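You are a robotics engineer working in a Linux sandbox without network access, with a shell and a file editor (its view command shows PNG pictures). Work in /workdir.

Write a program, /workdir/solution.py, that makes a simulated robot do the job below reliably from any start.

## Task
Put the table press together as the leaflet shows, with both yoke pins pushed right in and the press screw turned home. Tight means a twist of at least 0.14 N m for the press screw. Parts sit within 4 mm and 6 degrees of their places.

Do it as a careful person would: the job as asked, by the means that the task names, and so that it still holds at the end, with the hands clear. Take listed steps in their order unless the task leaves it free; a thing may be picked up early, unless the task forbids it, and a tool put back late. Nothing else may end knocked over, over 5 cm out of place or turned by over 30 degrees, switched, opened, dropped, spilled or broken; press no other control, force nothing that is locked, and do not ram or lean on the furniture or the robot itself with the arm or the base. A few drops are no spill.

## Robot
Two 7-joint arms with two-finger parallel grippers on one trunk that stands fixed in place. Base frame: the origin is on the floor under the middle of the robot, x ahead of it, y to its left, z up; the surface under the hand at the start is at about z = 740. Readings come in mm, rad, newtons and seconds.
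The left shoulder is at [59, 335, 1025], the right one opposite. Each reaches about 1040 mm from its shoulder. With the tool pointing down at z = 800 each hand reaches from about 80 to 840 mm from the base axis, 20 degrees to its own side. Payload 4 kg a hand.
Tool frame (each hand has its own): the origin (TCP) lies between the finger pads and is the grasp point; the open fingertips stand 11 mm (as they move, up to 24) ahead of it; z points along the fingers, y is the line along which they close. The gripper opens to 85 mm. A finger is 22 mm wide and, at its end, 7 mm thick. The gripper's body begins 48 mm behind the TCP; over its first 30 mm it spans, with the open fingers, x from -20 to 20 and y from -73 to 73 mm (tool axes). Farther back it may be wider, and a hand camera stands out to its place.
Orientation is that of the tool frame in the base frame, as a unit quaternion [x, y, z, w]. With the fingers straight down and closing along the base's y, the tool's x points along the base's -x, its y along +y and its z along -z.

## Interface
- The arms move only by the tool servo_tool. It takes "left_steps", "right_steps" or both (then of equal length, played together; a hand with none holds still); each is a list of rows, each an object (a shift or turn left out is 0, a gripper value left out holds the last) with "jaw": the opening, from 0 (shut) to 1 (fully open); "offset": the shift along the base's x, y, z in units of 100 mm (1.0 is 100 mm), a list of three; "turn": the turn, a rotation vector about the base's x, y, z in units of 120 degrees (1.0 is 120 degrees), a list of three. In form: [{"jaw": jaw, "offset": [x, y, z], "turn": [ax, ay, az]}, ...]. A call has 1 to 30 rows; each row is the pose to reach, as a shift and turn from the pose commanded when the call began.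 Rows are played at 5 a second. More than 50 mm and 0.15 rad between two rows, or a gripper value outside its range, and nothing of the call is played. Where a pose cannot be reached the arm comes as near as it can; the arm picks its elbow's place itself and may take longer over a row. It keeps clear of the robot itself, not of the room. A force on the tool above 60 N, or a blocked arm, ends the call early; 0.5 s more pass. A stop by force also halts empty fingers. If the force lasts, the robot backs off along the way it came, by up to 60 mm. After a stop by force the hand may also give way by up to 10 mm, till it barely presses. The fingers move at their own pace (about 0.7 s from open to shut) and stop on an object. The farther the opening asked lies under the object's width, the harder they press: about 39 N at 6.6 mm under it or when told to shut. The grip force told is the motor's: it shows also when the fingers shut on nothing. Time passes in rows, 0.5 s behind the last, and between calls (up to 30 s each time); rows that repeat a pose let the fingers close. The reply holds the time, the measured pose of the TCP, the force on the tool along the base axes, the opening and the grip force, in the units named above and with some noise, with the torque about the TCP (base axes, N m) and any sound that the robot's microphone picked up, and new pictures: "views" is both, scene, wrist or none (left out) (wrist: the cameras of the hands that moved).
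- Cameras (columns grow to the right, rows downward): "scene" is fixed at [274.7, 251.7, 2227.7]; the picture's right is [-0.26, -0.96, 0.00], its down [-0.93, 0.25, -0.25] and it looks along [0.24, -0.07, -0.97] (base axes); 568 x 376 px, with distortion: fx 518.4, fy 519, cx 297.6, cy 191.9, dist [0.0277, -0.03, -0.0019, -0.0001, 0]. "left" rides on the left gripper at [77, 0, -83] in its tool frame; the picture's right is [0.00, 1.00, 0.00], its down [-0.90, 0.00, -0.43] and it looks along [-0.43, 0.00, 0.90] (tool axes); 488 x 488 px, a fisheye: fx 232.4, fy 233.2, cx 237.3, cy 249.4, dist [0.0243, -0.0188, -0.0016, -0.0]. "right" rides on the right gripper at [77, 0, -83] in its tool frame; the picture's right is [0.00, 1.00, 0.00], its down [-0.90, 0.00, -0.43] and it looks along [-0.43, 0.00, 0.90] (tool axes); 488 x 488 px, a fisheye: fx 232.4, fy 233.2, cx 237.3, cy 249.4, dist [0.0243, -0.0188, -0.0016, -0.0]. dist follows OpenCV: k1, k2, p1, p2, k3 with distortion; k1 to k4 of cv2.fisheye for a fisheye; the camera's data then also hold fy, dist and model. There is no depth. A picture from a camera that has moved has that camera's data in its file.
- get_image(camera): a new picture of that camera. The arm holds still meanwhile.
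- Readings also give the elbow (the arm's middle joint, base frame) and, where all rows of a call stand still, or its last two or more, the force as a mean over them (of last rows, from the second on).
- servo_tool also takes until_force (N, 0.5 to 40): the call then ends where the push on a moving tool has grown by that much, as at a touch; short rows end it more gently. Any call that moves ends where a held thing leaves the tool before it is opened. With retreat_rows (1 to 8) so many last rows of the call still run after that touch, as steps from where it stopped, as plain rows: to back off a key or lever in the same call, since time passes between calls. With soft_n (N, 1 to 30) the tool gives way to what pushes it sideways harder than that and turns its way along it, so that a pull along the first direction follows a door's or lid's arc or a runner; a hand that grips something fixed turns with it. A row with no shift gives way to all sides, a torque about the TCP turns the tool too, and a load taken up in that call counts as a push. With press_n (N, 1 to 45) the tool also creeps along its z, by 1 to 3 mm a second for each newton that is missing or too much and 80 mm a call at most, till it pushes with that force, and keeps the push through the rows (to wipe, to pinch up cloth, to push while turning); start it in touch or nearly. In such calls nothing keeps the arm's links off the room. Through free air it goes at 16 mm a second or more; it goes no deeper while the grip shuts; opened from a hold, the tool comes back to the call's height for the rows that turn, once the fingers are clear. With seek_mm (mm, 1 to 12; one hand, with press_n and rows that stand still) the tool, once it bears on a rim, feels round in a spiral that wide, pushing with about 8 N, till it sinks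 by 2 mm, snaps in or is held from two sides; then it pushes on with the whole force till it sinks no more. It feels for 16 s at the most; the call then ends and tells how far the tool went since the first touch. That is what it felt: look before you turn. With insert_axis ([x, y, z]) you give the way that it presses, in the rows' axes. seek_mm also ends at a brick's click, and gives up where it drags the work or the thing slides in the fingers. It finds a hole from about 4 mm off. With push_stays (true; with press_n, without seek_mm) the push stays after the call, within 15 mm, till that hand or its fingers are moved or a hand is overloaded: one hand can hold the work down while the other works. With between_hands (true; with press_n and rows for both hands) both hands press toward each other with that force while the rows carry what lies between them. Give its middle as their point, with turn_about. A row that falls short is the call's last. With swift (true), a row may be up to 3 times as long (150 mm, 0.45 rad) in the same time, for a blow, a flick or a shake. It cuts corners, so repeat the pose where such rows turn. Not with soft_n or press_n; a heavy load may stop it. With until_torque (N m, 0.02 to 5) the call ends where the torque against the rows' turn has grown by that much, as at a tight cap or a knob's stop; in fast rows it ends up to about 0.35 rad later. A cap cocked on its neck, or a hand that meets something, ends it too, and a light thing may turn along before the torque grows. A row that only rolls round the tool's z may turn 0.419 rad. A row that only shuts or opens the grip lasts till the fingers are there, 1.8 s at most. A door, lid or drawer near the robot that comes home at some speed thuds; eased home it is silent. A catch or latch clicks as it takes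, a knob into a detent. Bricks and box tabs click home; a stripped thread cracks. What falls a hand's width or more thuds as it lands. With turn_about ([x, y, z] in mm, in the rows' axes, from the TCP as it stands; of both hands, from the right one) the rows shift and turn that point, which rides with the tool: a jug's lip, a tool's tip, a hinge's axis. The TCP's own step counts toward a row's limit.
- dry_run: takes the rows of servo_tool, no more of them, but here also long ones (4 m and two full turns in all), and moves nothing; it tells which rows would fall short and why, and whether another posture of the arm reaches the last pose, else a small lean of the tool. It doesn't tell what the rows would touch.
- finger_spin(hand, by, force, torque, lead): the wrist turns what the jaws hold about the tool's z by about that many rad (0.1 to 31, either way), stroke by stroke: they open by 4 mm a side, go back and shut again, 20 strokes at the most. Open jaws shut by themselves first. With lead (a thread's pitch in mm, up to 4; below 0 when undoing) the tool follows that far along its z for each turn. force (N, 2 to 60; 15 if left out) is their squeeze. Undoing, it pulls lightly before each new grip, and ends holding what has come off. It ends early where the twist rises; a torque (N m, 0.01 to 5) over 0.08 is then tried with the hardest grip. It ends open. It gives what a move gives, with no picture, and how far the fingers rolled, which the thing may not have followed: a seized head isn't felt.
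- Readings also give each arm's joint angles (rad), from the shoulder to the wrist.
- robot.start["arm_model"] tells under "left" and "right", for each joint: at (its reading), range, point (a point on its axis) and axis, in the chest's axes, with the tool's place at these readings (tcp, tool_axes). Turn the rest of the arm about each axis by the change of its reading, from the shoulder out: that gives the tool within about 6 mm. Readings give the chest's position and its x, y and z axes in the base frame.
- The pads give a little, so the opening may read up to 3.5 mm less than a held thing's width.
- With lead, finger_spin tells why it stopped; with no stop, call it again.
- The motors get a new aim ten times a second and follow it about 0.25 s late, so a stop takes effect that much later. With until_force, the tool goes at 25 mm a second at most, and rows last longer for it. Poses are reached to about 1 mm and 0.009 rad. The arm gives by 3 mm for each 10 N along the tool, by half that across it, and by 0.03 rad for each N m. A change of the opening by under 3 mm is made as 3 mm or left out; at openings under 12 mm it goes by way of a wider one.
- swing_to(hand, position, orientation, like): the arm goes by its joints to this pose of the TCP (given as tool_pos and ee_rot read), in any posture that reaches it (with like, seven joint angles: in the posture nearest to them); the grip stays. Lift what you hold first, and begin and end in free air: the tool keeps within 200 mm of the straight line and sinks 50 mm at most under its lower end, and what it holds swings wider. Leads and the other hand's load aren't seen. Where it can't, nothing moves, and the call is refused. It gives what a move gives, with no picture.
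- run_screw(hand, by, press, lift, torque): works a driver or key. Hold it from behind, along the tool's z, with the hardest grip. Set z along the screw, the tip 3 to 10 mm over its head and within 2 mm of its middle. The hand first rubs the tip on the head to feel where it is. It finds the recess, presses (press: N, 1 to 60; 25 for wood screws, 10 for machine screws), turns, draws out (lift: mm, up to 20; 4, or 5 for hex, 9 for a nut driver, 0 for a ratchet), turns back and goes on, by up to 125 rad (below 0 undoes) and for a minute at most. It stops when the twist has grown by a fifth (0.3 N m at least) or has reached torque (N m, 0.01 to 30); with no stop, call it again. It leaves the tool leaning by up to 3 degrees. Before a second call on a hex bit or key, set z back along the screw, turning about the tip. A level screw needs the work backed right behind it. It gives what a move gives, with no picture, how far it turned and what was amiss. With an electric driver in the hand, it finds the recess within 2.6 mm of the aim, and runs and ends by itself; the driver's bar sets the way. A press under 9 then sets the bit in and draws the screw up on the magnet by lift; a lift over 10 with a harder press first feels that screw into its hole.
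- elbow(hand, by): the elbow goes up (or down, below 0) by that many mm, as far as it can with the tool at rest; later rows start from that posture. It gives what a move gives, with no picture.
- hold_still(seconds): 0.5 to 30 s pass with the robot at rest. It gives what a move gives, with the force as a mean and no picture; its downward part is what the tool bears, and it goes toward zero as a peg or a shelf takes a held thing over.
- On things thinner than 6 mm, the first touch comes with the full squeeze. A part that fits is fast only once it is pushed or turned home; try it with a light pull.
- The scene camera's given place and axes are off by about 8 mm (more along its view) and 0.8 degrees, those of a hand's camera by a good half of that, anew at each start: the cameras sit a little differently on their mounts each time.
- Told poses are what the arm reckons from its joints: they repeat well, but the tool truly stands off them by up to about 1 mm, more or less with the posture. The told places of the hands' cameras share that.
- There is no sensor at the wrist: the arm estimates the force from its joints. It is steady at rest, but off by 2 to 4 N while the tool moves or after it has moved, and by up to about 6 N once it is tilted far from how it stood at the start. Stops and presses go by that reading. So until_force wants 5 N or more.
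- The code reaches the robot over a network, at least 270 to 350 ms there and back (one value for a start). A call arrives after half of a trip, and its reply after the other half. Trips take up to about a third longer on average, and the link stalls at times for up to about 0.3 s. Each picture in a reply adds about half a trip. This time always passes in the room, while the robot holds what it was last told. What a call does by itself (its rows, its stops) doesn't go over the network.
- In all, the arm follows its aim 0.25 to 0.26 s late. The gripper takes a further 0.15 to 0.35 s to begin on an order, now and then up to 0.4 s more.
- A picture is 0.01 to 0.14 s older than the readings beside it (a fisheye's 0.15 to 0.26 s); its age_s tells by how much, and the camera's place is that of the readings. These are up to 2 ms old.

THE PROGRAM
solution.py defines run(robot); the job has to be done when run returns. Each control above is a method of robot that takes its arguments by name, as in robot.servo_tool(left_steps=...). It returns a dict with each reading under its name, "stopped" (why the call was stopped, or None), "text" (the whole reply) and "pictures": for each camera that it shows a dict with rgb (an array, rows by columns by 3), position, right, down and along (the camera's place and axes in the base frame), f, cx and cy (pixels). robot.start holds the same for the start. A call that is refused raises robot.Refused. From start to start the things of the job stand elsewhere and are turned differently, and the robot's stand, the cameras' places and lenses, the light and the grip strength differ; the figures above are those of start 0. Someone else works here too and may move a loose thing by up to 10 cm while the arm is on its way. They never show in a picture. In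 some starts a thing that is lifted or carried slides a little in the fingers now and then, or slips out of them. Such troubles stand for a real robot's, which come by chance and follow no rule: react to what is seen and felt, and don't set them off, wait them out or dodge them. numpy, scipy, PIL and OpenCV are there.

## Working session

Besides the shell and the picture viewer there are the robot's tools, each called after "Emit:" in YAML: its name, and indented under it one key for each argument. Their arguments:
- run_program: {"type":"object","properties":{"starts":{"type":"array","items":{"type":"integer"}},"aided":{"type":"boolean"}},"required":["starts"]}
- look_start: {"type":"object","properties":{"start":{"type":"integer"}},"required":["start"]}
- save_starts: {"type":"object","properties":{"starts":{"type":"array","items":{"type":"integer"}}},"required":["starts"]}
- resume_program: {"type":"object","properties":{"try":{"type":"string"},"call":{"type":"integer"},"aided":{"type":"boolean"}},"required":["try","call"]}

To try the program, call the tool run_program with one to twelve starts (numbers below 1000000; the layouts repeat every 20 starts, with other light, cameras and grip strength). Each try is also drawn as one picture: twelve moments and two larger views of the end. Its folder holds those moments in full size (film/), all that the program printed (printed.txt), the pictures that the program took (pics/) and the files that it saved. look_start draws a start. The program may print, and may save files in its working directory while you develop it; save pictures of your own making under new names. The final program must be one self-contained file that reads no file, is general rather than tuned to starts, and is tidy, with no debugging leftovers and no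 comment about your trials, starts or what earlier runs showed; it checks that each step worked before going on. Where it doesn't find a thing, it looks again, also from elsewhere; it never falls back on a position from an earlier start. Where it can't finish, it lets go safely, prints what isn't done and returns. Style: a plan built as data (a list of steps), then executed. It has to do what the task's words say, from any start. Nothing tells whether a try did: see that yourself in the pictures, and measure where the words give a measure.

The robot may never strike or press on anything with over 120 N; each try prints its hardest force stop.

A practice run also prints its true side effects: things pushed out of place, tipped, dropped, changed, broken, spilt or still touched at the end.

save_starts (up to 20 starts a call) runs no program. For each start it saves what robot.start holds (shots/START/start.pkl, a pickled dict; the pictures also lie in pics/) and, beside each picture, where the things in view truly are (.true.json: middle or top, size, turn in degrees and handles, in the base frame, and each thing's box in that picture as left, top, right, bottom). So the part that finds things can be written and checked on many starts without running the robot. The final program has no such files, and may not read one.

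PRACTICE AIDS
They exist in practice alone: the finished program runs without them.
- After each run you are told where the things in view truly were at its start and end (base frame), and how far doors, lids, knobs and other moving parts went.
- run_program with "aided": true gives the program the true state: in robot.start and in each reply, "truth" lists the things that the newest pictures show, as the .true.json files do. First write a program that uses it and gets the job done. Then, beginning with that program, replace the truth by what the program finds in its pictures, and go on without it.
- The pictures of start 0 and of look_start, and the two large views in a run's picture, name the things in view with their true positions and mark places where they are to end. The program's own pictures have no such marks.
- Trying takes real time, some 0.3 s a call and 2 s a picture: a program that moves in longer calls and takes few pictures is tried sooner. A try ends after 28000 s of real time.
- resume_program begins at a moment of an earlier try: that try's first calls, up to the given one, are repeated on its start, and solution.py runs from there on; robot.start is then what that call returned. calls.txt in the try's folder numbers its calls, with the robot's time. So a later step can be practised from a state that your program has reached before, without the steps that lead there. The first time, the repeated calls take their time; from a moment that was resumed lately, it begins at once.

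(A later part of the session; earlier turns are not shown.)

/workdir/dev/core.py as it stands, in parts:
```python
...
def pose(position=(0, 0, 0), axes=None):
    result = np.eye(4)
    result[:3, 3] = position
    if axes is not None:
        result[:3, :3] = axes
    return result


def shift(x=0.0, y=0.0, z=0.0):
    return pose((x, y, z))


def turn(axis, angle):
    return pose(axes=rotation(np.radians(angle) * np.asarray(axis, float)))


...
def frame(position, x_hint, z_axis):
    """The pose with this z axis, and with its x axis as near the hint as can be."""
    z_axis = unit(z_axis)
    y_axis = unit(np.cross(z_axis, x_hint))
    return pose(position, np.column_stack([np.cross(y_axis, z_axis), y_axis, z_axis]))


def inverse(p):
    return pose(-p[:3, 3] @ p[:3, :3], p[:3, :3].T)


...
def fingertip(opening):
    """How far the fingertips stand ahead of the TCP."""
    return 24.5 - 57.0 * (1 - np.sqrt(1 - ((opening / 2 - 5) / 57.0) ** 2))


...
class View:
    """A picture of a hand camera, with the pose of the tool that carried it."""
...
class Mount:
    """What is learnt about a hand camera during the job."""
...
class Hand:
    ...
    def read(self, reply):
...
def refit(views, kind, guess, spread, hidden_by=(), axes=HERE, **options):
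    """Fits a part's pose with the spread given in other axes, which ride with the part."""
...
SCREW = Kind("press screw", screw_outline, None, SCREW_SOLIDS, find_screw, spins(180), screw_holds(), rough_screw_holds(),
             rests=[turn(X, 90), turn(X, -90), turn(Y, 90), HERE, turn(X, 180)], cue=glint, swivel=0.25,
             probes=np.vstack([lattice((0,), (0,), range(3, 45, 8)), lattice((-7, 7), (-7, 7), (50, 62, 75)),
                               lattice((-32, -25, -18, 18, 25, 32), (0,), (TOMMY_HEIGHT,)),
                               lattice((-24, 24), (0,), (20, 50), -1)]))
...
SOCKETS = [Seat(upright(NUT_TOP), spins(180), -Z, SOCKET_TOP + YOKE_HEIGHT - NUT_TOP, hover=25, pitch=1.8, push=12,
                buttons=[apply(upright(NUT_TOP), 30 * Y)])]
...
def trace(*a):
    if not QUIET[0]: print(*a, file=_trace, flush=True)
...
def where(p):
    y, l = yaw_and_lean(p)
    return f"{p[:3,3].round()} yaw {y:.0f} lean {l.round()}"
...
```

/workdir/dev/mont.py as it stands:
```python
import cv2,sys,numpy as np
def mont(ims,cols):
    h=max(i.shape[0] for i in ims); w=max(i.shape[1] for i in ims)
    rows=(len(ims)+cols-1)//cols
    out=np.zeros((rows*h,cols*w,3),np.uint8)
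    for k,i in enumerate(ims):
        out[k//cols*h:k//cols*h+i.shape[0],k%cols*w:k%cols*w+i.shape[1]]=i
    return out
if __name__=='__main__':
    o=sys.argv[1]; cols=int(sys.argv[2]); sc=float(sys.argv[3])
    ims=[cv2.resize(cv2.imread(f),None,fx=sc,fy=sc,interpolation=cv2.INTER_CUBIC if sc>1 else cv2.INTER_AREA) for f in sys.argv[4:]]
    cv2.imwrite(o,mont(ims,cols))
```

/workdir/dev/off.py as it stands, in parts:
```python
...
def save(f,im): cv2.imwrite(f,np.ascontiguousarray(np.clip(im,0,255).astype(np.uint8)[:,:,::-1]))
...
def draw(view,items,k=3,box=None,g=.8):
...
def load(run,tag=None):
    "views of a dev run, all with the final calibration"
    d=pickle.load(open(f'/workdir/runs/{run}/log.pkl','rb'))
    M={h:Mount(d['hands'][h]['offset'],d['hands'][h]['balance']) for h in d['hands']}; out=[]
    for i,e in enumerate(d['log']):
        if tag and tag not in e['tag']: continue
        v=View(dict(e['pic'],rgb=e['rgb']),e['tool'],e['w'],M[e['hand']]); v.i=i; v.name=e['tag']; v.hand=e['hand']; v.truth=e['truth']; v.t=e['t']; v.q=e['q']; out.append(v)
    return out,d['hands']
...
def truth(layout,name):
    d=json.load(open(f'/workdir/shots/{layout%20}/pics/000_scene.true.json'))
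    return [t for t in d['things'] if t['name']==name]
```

```bash
cd /workdir && cp bak/solution_033.py solution.py && ls -d runs/034* && ls runs/034*/pics | tail -6
```

```text
runs/034_start152
564_left.json
564_left.png
565_scene.json
565_scene.png
```

```bash
cd /workdir && ls runs/034_start152/pics | wc -l; python3 dev/mont.py v/r152.png 2 1.7 runs/034_start152/pics/564_left.png $(ls runs/034_start152/film/* | tail -1); cat runs/034_start152/pics/564_left.json; grep -n "peck" runs/03[12]_*/trace.txt runs/027_*/trace.txt | grep then | awk '{print}' | grep "/22.0" | cut -c1-150 | head -70
```

```text
4
{"position": [464.5, 34.2, 943.4], "right": [-0.2643, 0.9644, 0.0106], "down": [0.0808, 0.0111, 0.9967], "along": [0.9611, 0.2643, -0.0809], "f": 232.4, "cx": 237.3, "cy": 249.4, "fy": 233.2, "dist": [0.0243, -0.0188, -0.0016, -0.0], "model": "fisheye", "age_s": 0.194}runs/031_start124/trace.txt:201:  peck [0. 0.] 8.8 then 25.9/22.0 [0.1 1.6 0.9] [ 1.11  0.61 -3.93]
runs/031_start125/trace.txt:182:  peck [0. 0.] 7.7 then 26.4/22.0 [ 3.8  0.2 -1.4] [ 0.63  0.39 -4.35]
runs/031_start126/trace.txt:198:  peck [-1.3  0. ] 5.3 then 24.5/22.0 [-1.9 -0.3  0.3] [-0.12 -1.7  -2.46]
runs/031_start127/trace.txt:204:  peck [-1.3  0. ] 7.1 then 25.2/22.0 [0.3 0.6 0. ] [ 0.79 -1.06 -3.18]
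runs/031_start128/trace.txt:187:  peck [0. 0.] 8.1 then 26.4/22.0 [ 0.4  0.  -1.3] [-0.44 -0.69 -4.46]
runs/031_start129/trace.txt:180:  peck [0. 0.] 8.0 then 26.0/22.0 [-1.5  2.   0.1] [-0.29  0.11 -3.95]
runs/031_start130/trace.txt:192:  peck [0. 0.] 8.8 then 25.5/22.0 [ 0.8 -0.6  0.3] [ 0.11 -0.34 -3.47]
runs/031_start131/trace.txt:190:  peck [-0.65 -1.13] 8.6 then 25.4/22.0 [-2.5  0.1  0.9] [-0.74  0.41 -3.45]
runs/031_start132/trace.txt:199:  peck [0. 0.] 8.1 then 26.2/22.0 [-0.2  0.7 -1.1] [ 0.23 -0.38 -4.06]
runs/031_start133/trace.txt:191:  peck [1.3 0. ] 10.8 then 28.8/22.0 [ 2.4  0.6 -3.4] [ 0.95 -0.73 -6.77]
runs/031_start134/trace.txt:185:  peck [0. 0.] 8.1 then 26.2/22.0 [ 0.  -1.1 -3. ] [ 0.2  -0.07 -4.35]
runs/031_start135/trace.txt:223:  peck [ 0.65 -1.13] 10.7 then 28.5/22.0 [-0.1 -2.4 -0.8] [ 0.48 -0.08 -6.59]
runs/032_start136/trace.txt:309:  peck [0. 0.] 7.6 then 26.1/22.0 [0.1 1.3 0.7] [-0.5  -0.49 -4.1 ]
runs/032_start137/trace.txt:442:  peck [ 0.65 -1.13] 9.6 then 26.1/22.0 [-0.2 -2.9 -2.6] [ 0.91 -0.66 -4.13]
runs/032_start138/trace.txt:189:  peck [0. 0.] 8.0 then 25.7/22.0 [-1.1 -1.3  0.3] [ 0.78  0.13 -3.74]
runs/032_start139/trace.txt:383:  peck [ 0.65 -1.13] 5.1 then 22.4/22.0 [2.9 2.  4.6] [ 1.13 -0.4  -0.48]
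runs/032_start140/trace.txt:254:  peck [0. 0.] 8.0 then 25.7/22.0 [-0.2  0.7  0.4] [-0.07  0.52 -3.68]
runs/032_start141/trace.txt:389:  peck [-1.3  0. ] 10.5 then 27.8/22.0 [ 1.4 -2.3 -1.2] [ 1.03 -0.07 -5.8 ]
runs/032_start142/trace.txt:313:  peck [0. 0.] 8.4 then 26.1/22.0 [-2.2 -1.1  1.2] [ 0.14 -0.2  -4.08]
runs/032_start143/trace.txt:366:  peck [0. 0.] 8.3 then 25.6/22.0 [-0.7 -0.8  1. ] [ 1.   -0.41 -3.6 ]
runs/032_start144/trace.txt:301:  peck [0. 0.] 8.5 then 26.0/22.0 [-0.3  2.4 -0.7] [-0.26  0.22 -4.01]
runs/032_start145/trace.txt:377:  peck [0. 0.] 8.1 then 26.6/22.0 [-2.3 -0.3 -3.2] [-0.28 -0.32 -4.63]
runs/032_start146/trace.txt:320:  peck [0. 0.] 8.3 then 25.7/22.0 [ 0.9 -1.1 -2.9] [ 0.33  1.05 -3.95]
runs/032_start147/trace.txt:254:  peck [-1.3  0. ] 7.4 then 25.8/22.0 [ 1.6 -0.3  2.3] [-0.22 -0.8  -3.9 ]
runs/027_start112/trace.txt:191:  peck [-0.65  1.13] 7.6 then 26.1/22.0 [-0.9  1.2 -0.9] [ 0.61 -0.27 -4.09]
runs/027_start113/trace.txt:189:  peck [0. 0.] 8.1 then 26.0/22.0 [-0.3 -1.  -0.3] [ 0.11  0.15 -4.07]
runs/027_start114/trace.txt:199:  peck [0. 0.] 8.4 then 25.9/22.0 [ 0.9 -2.6 -2.8] [ 0.21  0.66 -4.02]
runs/027_start115/trace.txt:235:  peck [0. 0.] 7.7 then 22.4/22.0 [-2.1  0.9  9.4] [-0.15 -0.85 -0.17]
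runs/027_start116/trace.txt:196:  peck [0. 0.] 8.1 then 26.1/22.0 [-5.2  0.4 -6.3] [ 0.02  0.58 -4.07]
runs/027_start117/trace.txt:224:  peck [0. 0.] 7.6 then 26.4/22.0 [ 0.  -0.6 -2.7] [-0.07 -0.08 -4.4 ]
runs/027_start118/trace.txt:196:  peck [0. 0.] 8.4 then 25.9/22.0 [-0.7  0.7 -1.5] [ 0.83  0.02 -3.88]
runs/027_start119/trace.txt:185:  peck [0. 0.] 8.6 then 26.1/22.0 [-0.1  4.9  1.5] [-0.07 -0.22 -4.13]
runs/027_start120/trace.txt:187:  peck [0. 0.] 8.4 then 26.4/22.0 [-0.7 -1.2 -0.4] [ 0.24 -0.39 -4.4 ]
runs/027_start121/trace.txt:180:  peck [ 0.65 -1.13] 10.7 then 29.1/22.0 [ 0.4  1.4 -0.4] [ 0.31 -1.4  -7.11]
runs/027_start122/trace.txt:199:  peck [-0.65  1.13] 10.4 then 27.2/22.0 [-2.9 -1.   0.1] [ 1.42  0.91 -5.22]
runs/027_start123/trace.txt:185:  peck [1.3 0. ] 8.0 then 25.0/22.0 [0.7 4.9 2.4] [-0.14  1.34 -3.09]
```

View /workdir/v/r152.png

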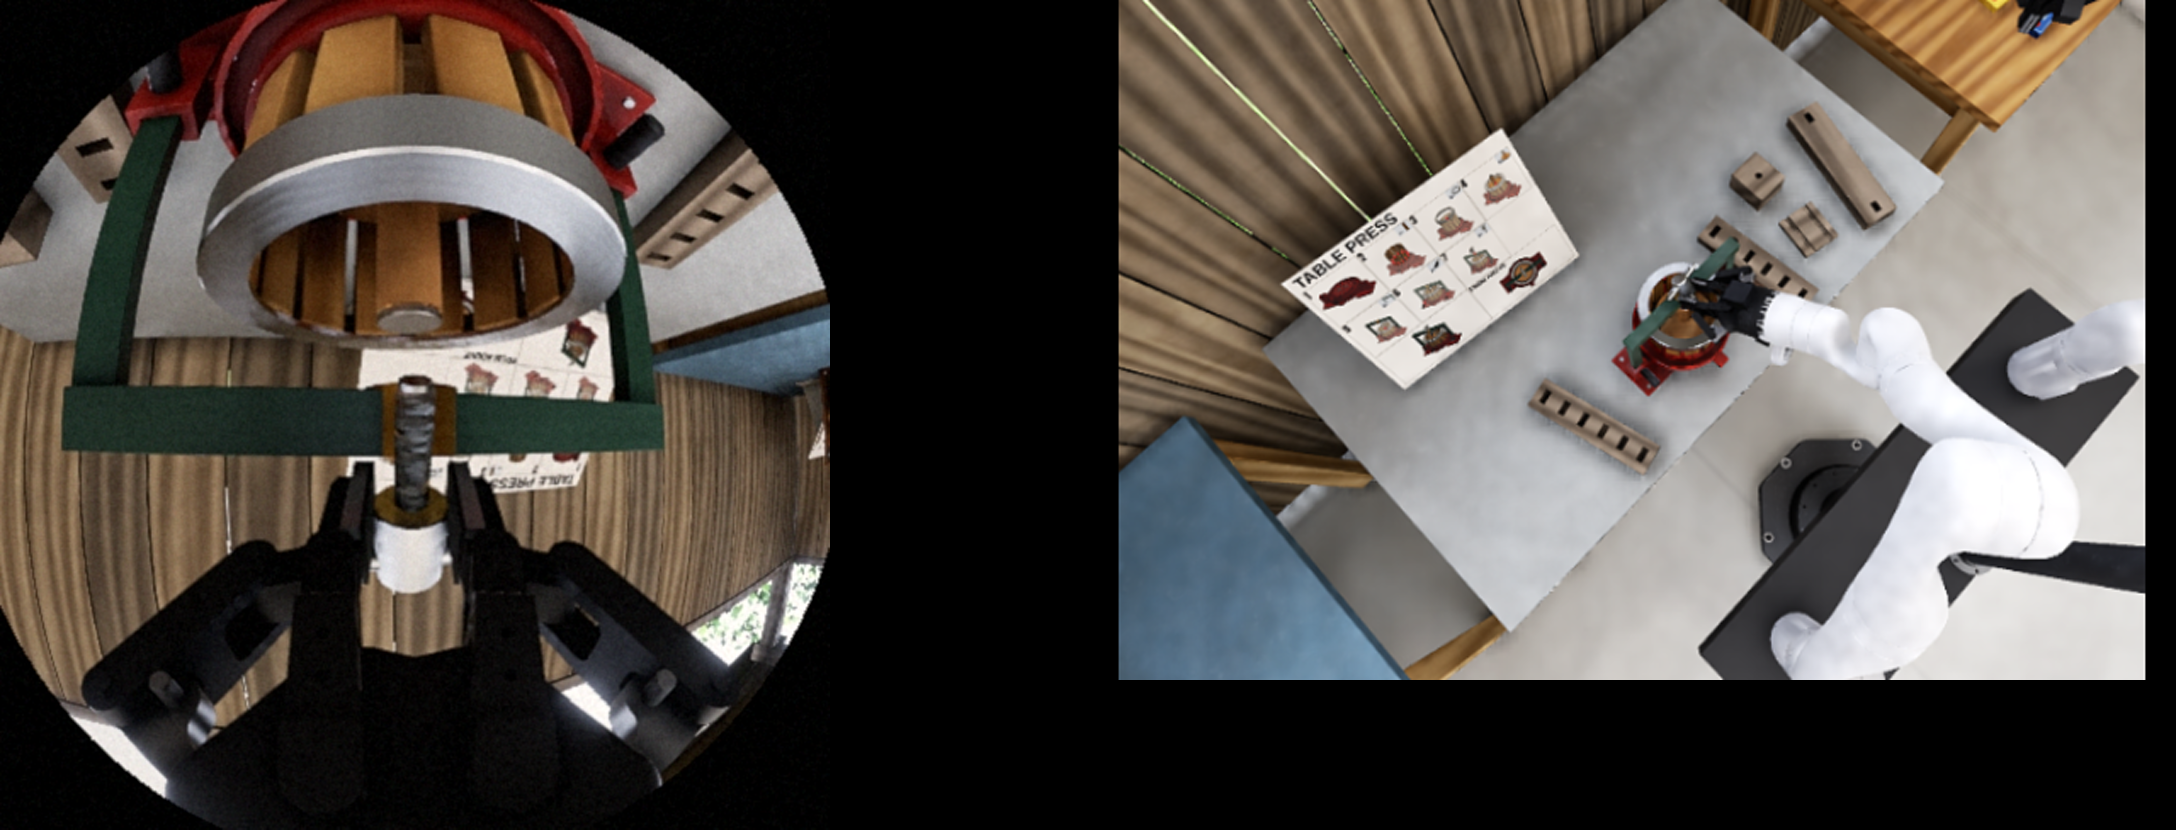

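```bash
cd /workdir && cat > /tmp/rec2.py <<'E'
import sys; sys.path.insert(0,'/workdir/dev')
from off import *
vs,_=load('031_start132'); told=[v for v in vs if v.hand=='left'][0].told
S=pickle.load(open('/tmp/s152.pkl','rb')); M=Mount(S['offset'],S['balance'])
def V(f,w=26.):
    j=json.load(open(f+'_left.json')); j['rgb']=cv2.imread(f+'_left.png')[:,:,::-1]
    return View(j,frame(j['position'],j['right'],j['along'])@inverse(told),w,M)
ims=[]
for f in ('runs/033_start152/pics/482','runs/033_start152/pics/514','runs/034_start152/pics/564'):
    v=V(f); h0=S['held']; pads=shift(z=fingertip(26)-12); res=[]
    for sw in range(-30,31,5):
      for sl in (0,-5,-10):
        ax=shift(x=sl)@pads@turn(Y,sw)
        ft=refit([v],SCREW,ax@inverse(pads)@h0,(2,.3,1.5,.3,1,.4),axes=ax,carried=True,reaches=(7,4,2.5,1.5))
        res.append((ft.weight,sw,sl,ft))
    res.sort(key=lambda r:-r[0]); print(f,where(v.tool))
    for w,sw,sl,ft in res[:5]: print('  ',round(w,1),sw,sl,round(ft.share,2),ft.count,'tip in tool',ft.pose[:3,3],'axis',ft.pose[:3,2],'world',(v.tool@ft.pose)[:3,3])
    ims.append(draw(v,[(v.tool@res[0][3].pose,screw_outline),(S['base']@SOCKETS[0].home,yoke_outline)],k=3)[330:1200,400:1000])
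save('v/f152.png',np.hstack(ims))
E
OMP_NUM_THREADS=1 python3 /tmp/rec2.py
```

```text
runs/033_start152/pics/482 [ 575.   65. 1021.] yaw 15 lean [77. 21.]
   23.4 -15 0 0.73 48 tip in tool [36.41 -0.52 35.72] axis [-0.9   0.01 -0.43] world [602.59  72.23 978.45]
   21.7 -10 -5 0.71 47 tip in tool [37.29 -0.58 32.63] axis [-0.94  0.01 -0.35] world [599.52  71.33 978.13]
   21.6 -5 0 0.73 53 tip in tool [46.93 -0.8  29.25] axis [-0.97  0.01 -0.26] world [594.73  69.8  969.23]
   20.8 -30 0 0.7 46 tip in tool [31.72 -0.24 45.92] axis [-0.76  0.   -0.64] world [613.01  75.34 981.26]
   19.1 -20 0 0.68 44 tip in tool [34.66 -0.34 40.2 ] axis [-0.86  0.   -0.5 ] world [607.09  73.63 979.37]
runs/033_start152/pics/514 [ 577.   67. 1023.] yaw 15 lean [78. 21.]
   22.1 -30 0 0.72 47 tip in tool [31.33 -0.88 44.36] axis [-0.77  0.01 -0.64] world [614.7   75.93 984.72]
   20.4 -20 -5 0.69 45 tip in tool [31.86 -0.92 38.38] axis [-0.86  0.01 -0.51] world [608.93  74.32 985.15]
   20.0 -20 0 0.69 45 tip in tool [35.32 -1.03 39.63] axis [-0.86  0.01 -0.5 ] world [609.63  74.39 981.54]
   18.1 -25 0 0.66 43 tip in tool [32.06 -0.97 40.97] axis [-0.81  0.01 -0.58] world [611.38  74.94 984.54]
   18.0 -15 -10 0.68 44 tip in tool [31.05 -0.91 36.35] axis [-0.9   0.01 -0.43] world [607.12  73.83 986.28]
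runs/034_start152/pics/564 [571.  63. 969.] yaw 15 lean [58. 16.]
   40.0 15 -5 0.83 62 tip in tool [42.05  0.12 13.08] axis [-1.   -0.    0.08] world [561.3   61.31 925.63]
   28.4 20 -10 0.75 56 tip in tool [37.19  0.02 10.34] axis [-0.99 -0.    0.17] world [561.4   61.17 931.2 ]
   25.0 10 -5 0.72 54 tip in tool [40.84  0.07 18.63] axis [-1.   -0.    0.02] world [566.53  62.7  923.89]
   22.5 20 -5 0.69 52 tip in tool [42.23 -0.03  8.5 ] axis [-0.99 -0.    0.15] world [557.43  60.07 927.76]
   21.5 15 -10 0.68 51 tip in tool [38.13  0.15 14.44] axis [-0.99 -0.    0.11] world [564.33  62.14 928.34]
```

View /workdir/v/f152.png

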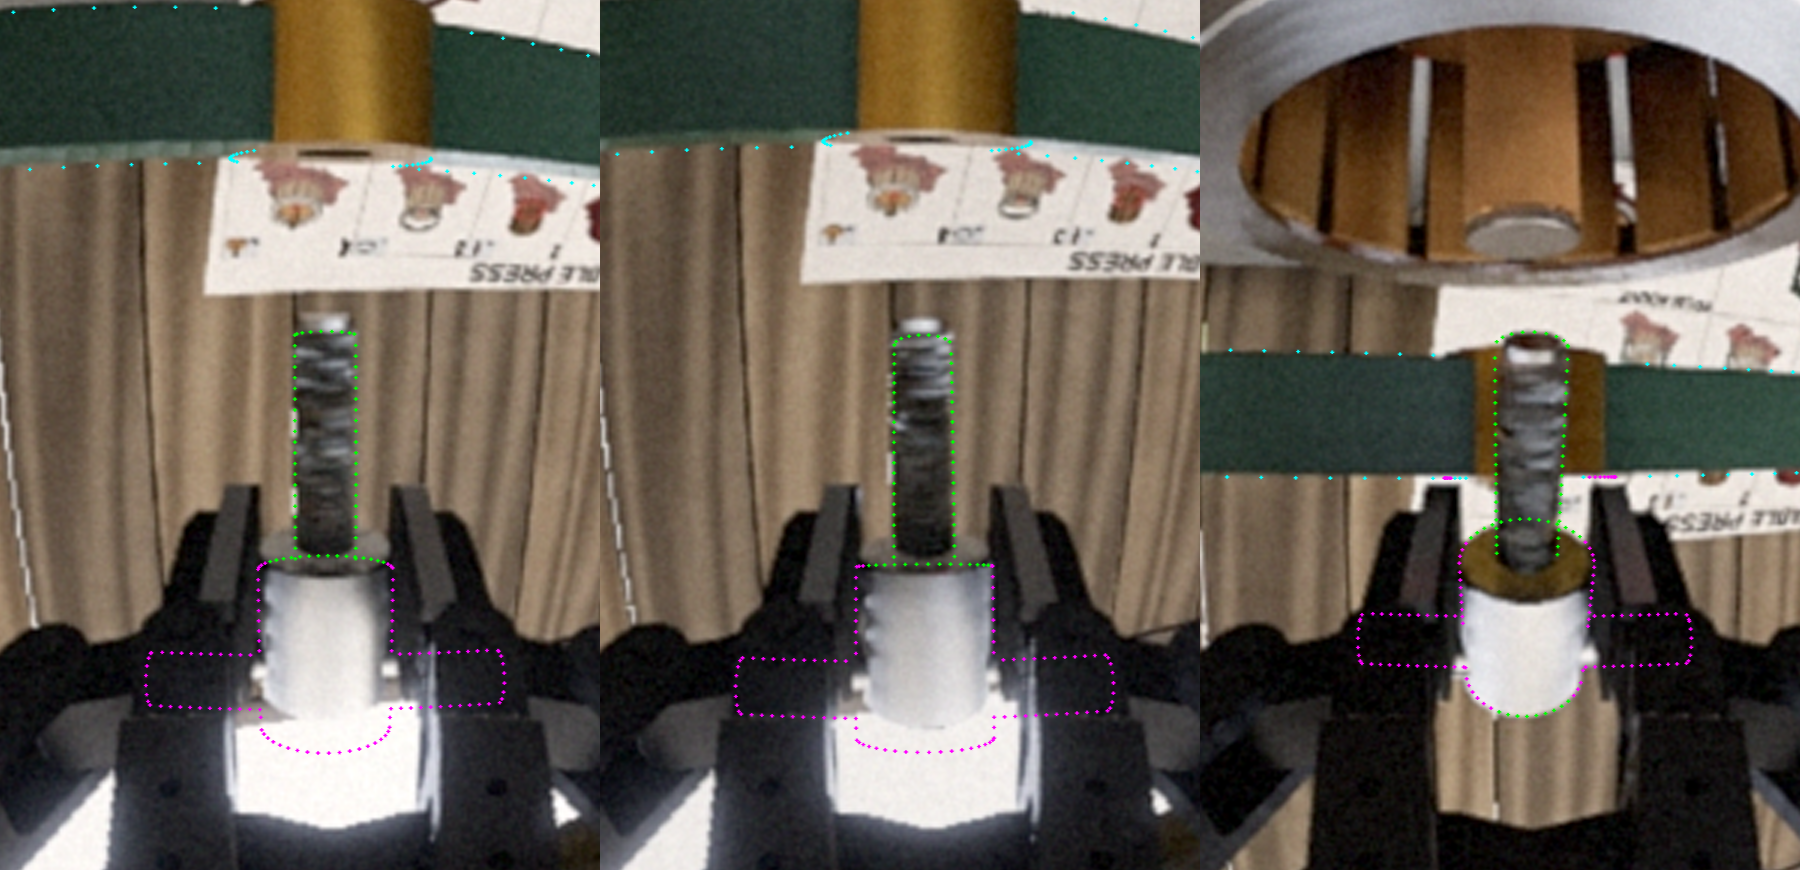

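```bash
cd /workdir && cat > dev/t_screwset.py <<'E'
"collects the in-hand looks at the screw, with the tip's place as the insertion showed it"
import sys,re; sys.path.insert(0,'/workdir/dev')
from off import *
out=[]
for d in sorted(glob.glob('runs/02[57]_*')+glob.glob('runs/03[12]_*')):
    run=d.split('/')[1]
    try: vs,H=load(run,'screw')
    except Exception as e: continue
    by={v.i:v for v in vs}; L=open(d+'/trace.txt').read().splitlines()
    for i in [i for i,l in enumerate(L) if l.startswith('JOB press screw')]:
        j=next((k for k in range(i+1,len(L)) if L[k].startswith(('STEP','JOB','DETOUR','TROUBLE'))),len(L)); seg=L[i:j]
        looks=[by[int(m.group(1))] for l in seg if (m:=re.match(r'\s+held #(\d+)',l))]
        pe=[l for l in seg if 'peck' in l]
        if not looks: continue
        true=None
        if pe and 'then' in pe[-1]:
            r=np.array(pe[-1].split('[')[-1].strip(' ]').split(),float)
            g,f=looks[-1].truth['held']; sh=float([l for l in seg if 'held #' in l][-1].split()[2])
            true=(f if sh>.45 else g)@shift(-r[0],-r[1],0)
        out.append(dict(run=run,pecks=len(pe),views=looks,nominal=looks[0].truth['held'][0],true=true,base=H[looks[0].hand]['base']))
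told=[v for v in load('031_start132')[0] if v.hand=='left'][0].told
S=pickle.load(open('/tmp/s152.pkl','rb')); M=Mount(S['offset'],S['balance'])
def V(f,w=26.):
    j=json.load(open(f+'_left.json')); j['rgb']=cv2.imread(f+'_left.png')[:,:,::-1]
    return View(j,frame(j['position'],j['right'],j['along'])@inverse(told),w,M)
out.append(dict(run='033_start152',pecks=22,views=[V('runs/033_start152/pics/482'),V('runs/033_start152/pics/514'),V('runs/034_start152/pics/564')],nominal=S['held'],true=None,base=S['base']))
pickle.dump(out,open('/tmp/screwset.pkl','wb')); print(len(out))
ims=[]
for c in out:
    v=c['views'][0]
    if abs(c['nominal'][2,2])>.8: continue
    im=draw(v,[(v.tool@c['nominal'],screw_outline)],k=2)[340:800,370:600].copy()
    cv2.putText(im,c['run'][-3:]+' p%d'%c['pecks'],(3,18),0,.6,(255,255,0),2); ims.append((c['nominal'][0,2]>0,im))
for up in (0,1): save(f'v/sset{up}.png',mont([im for u,im in ims if u==up],8))
E
OMP_NUM_THREADS=1 python3 dev/t_screwset.py
```

```text
40
```

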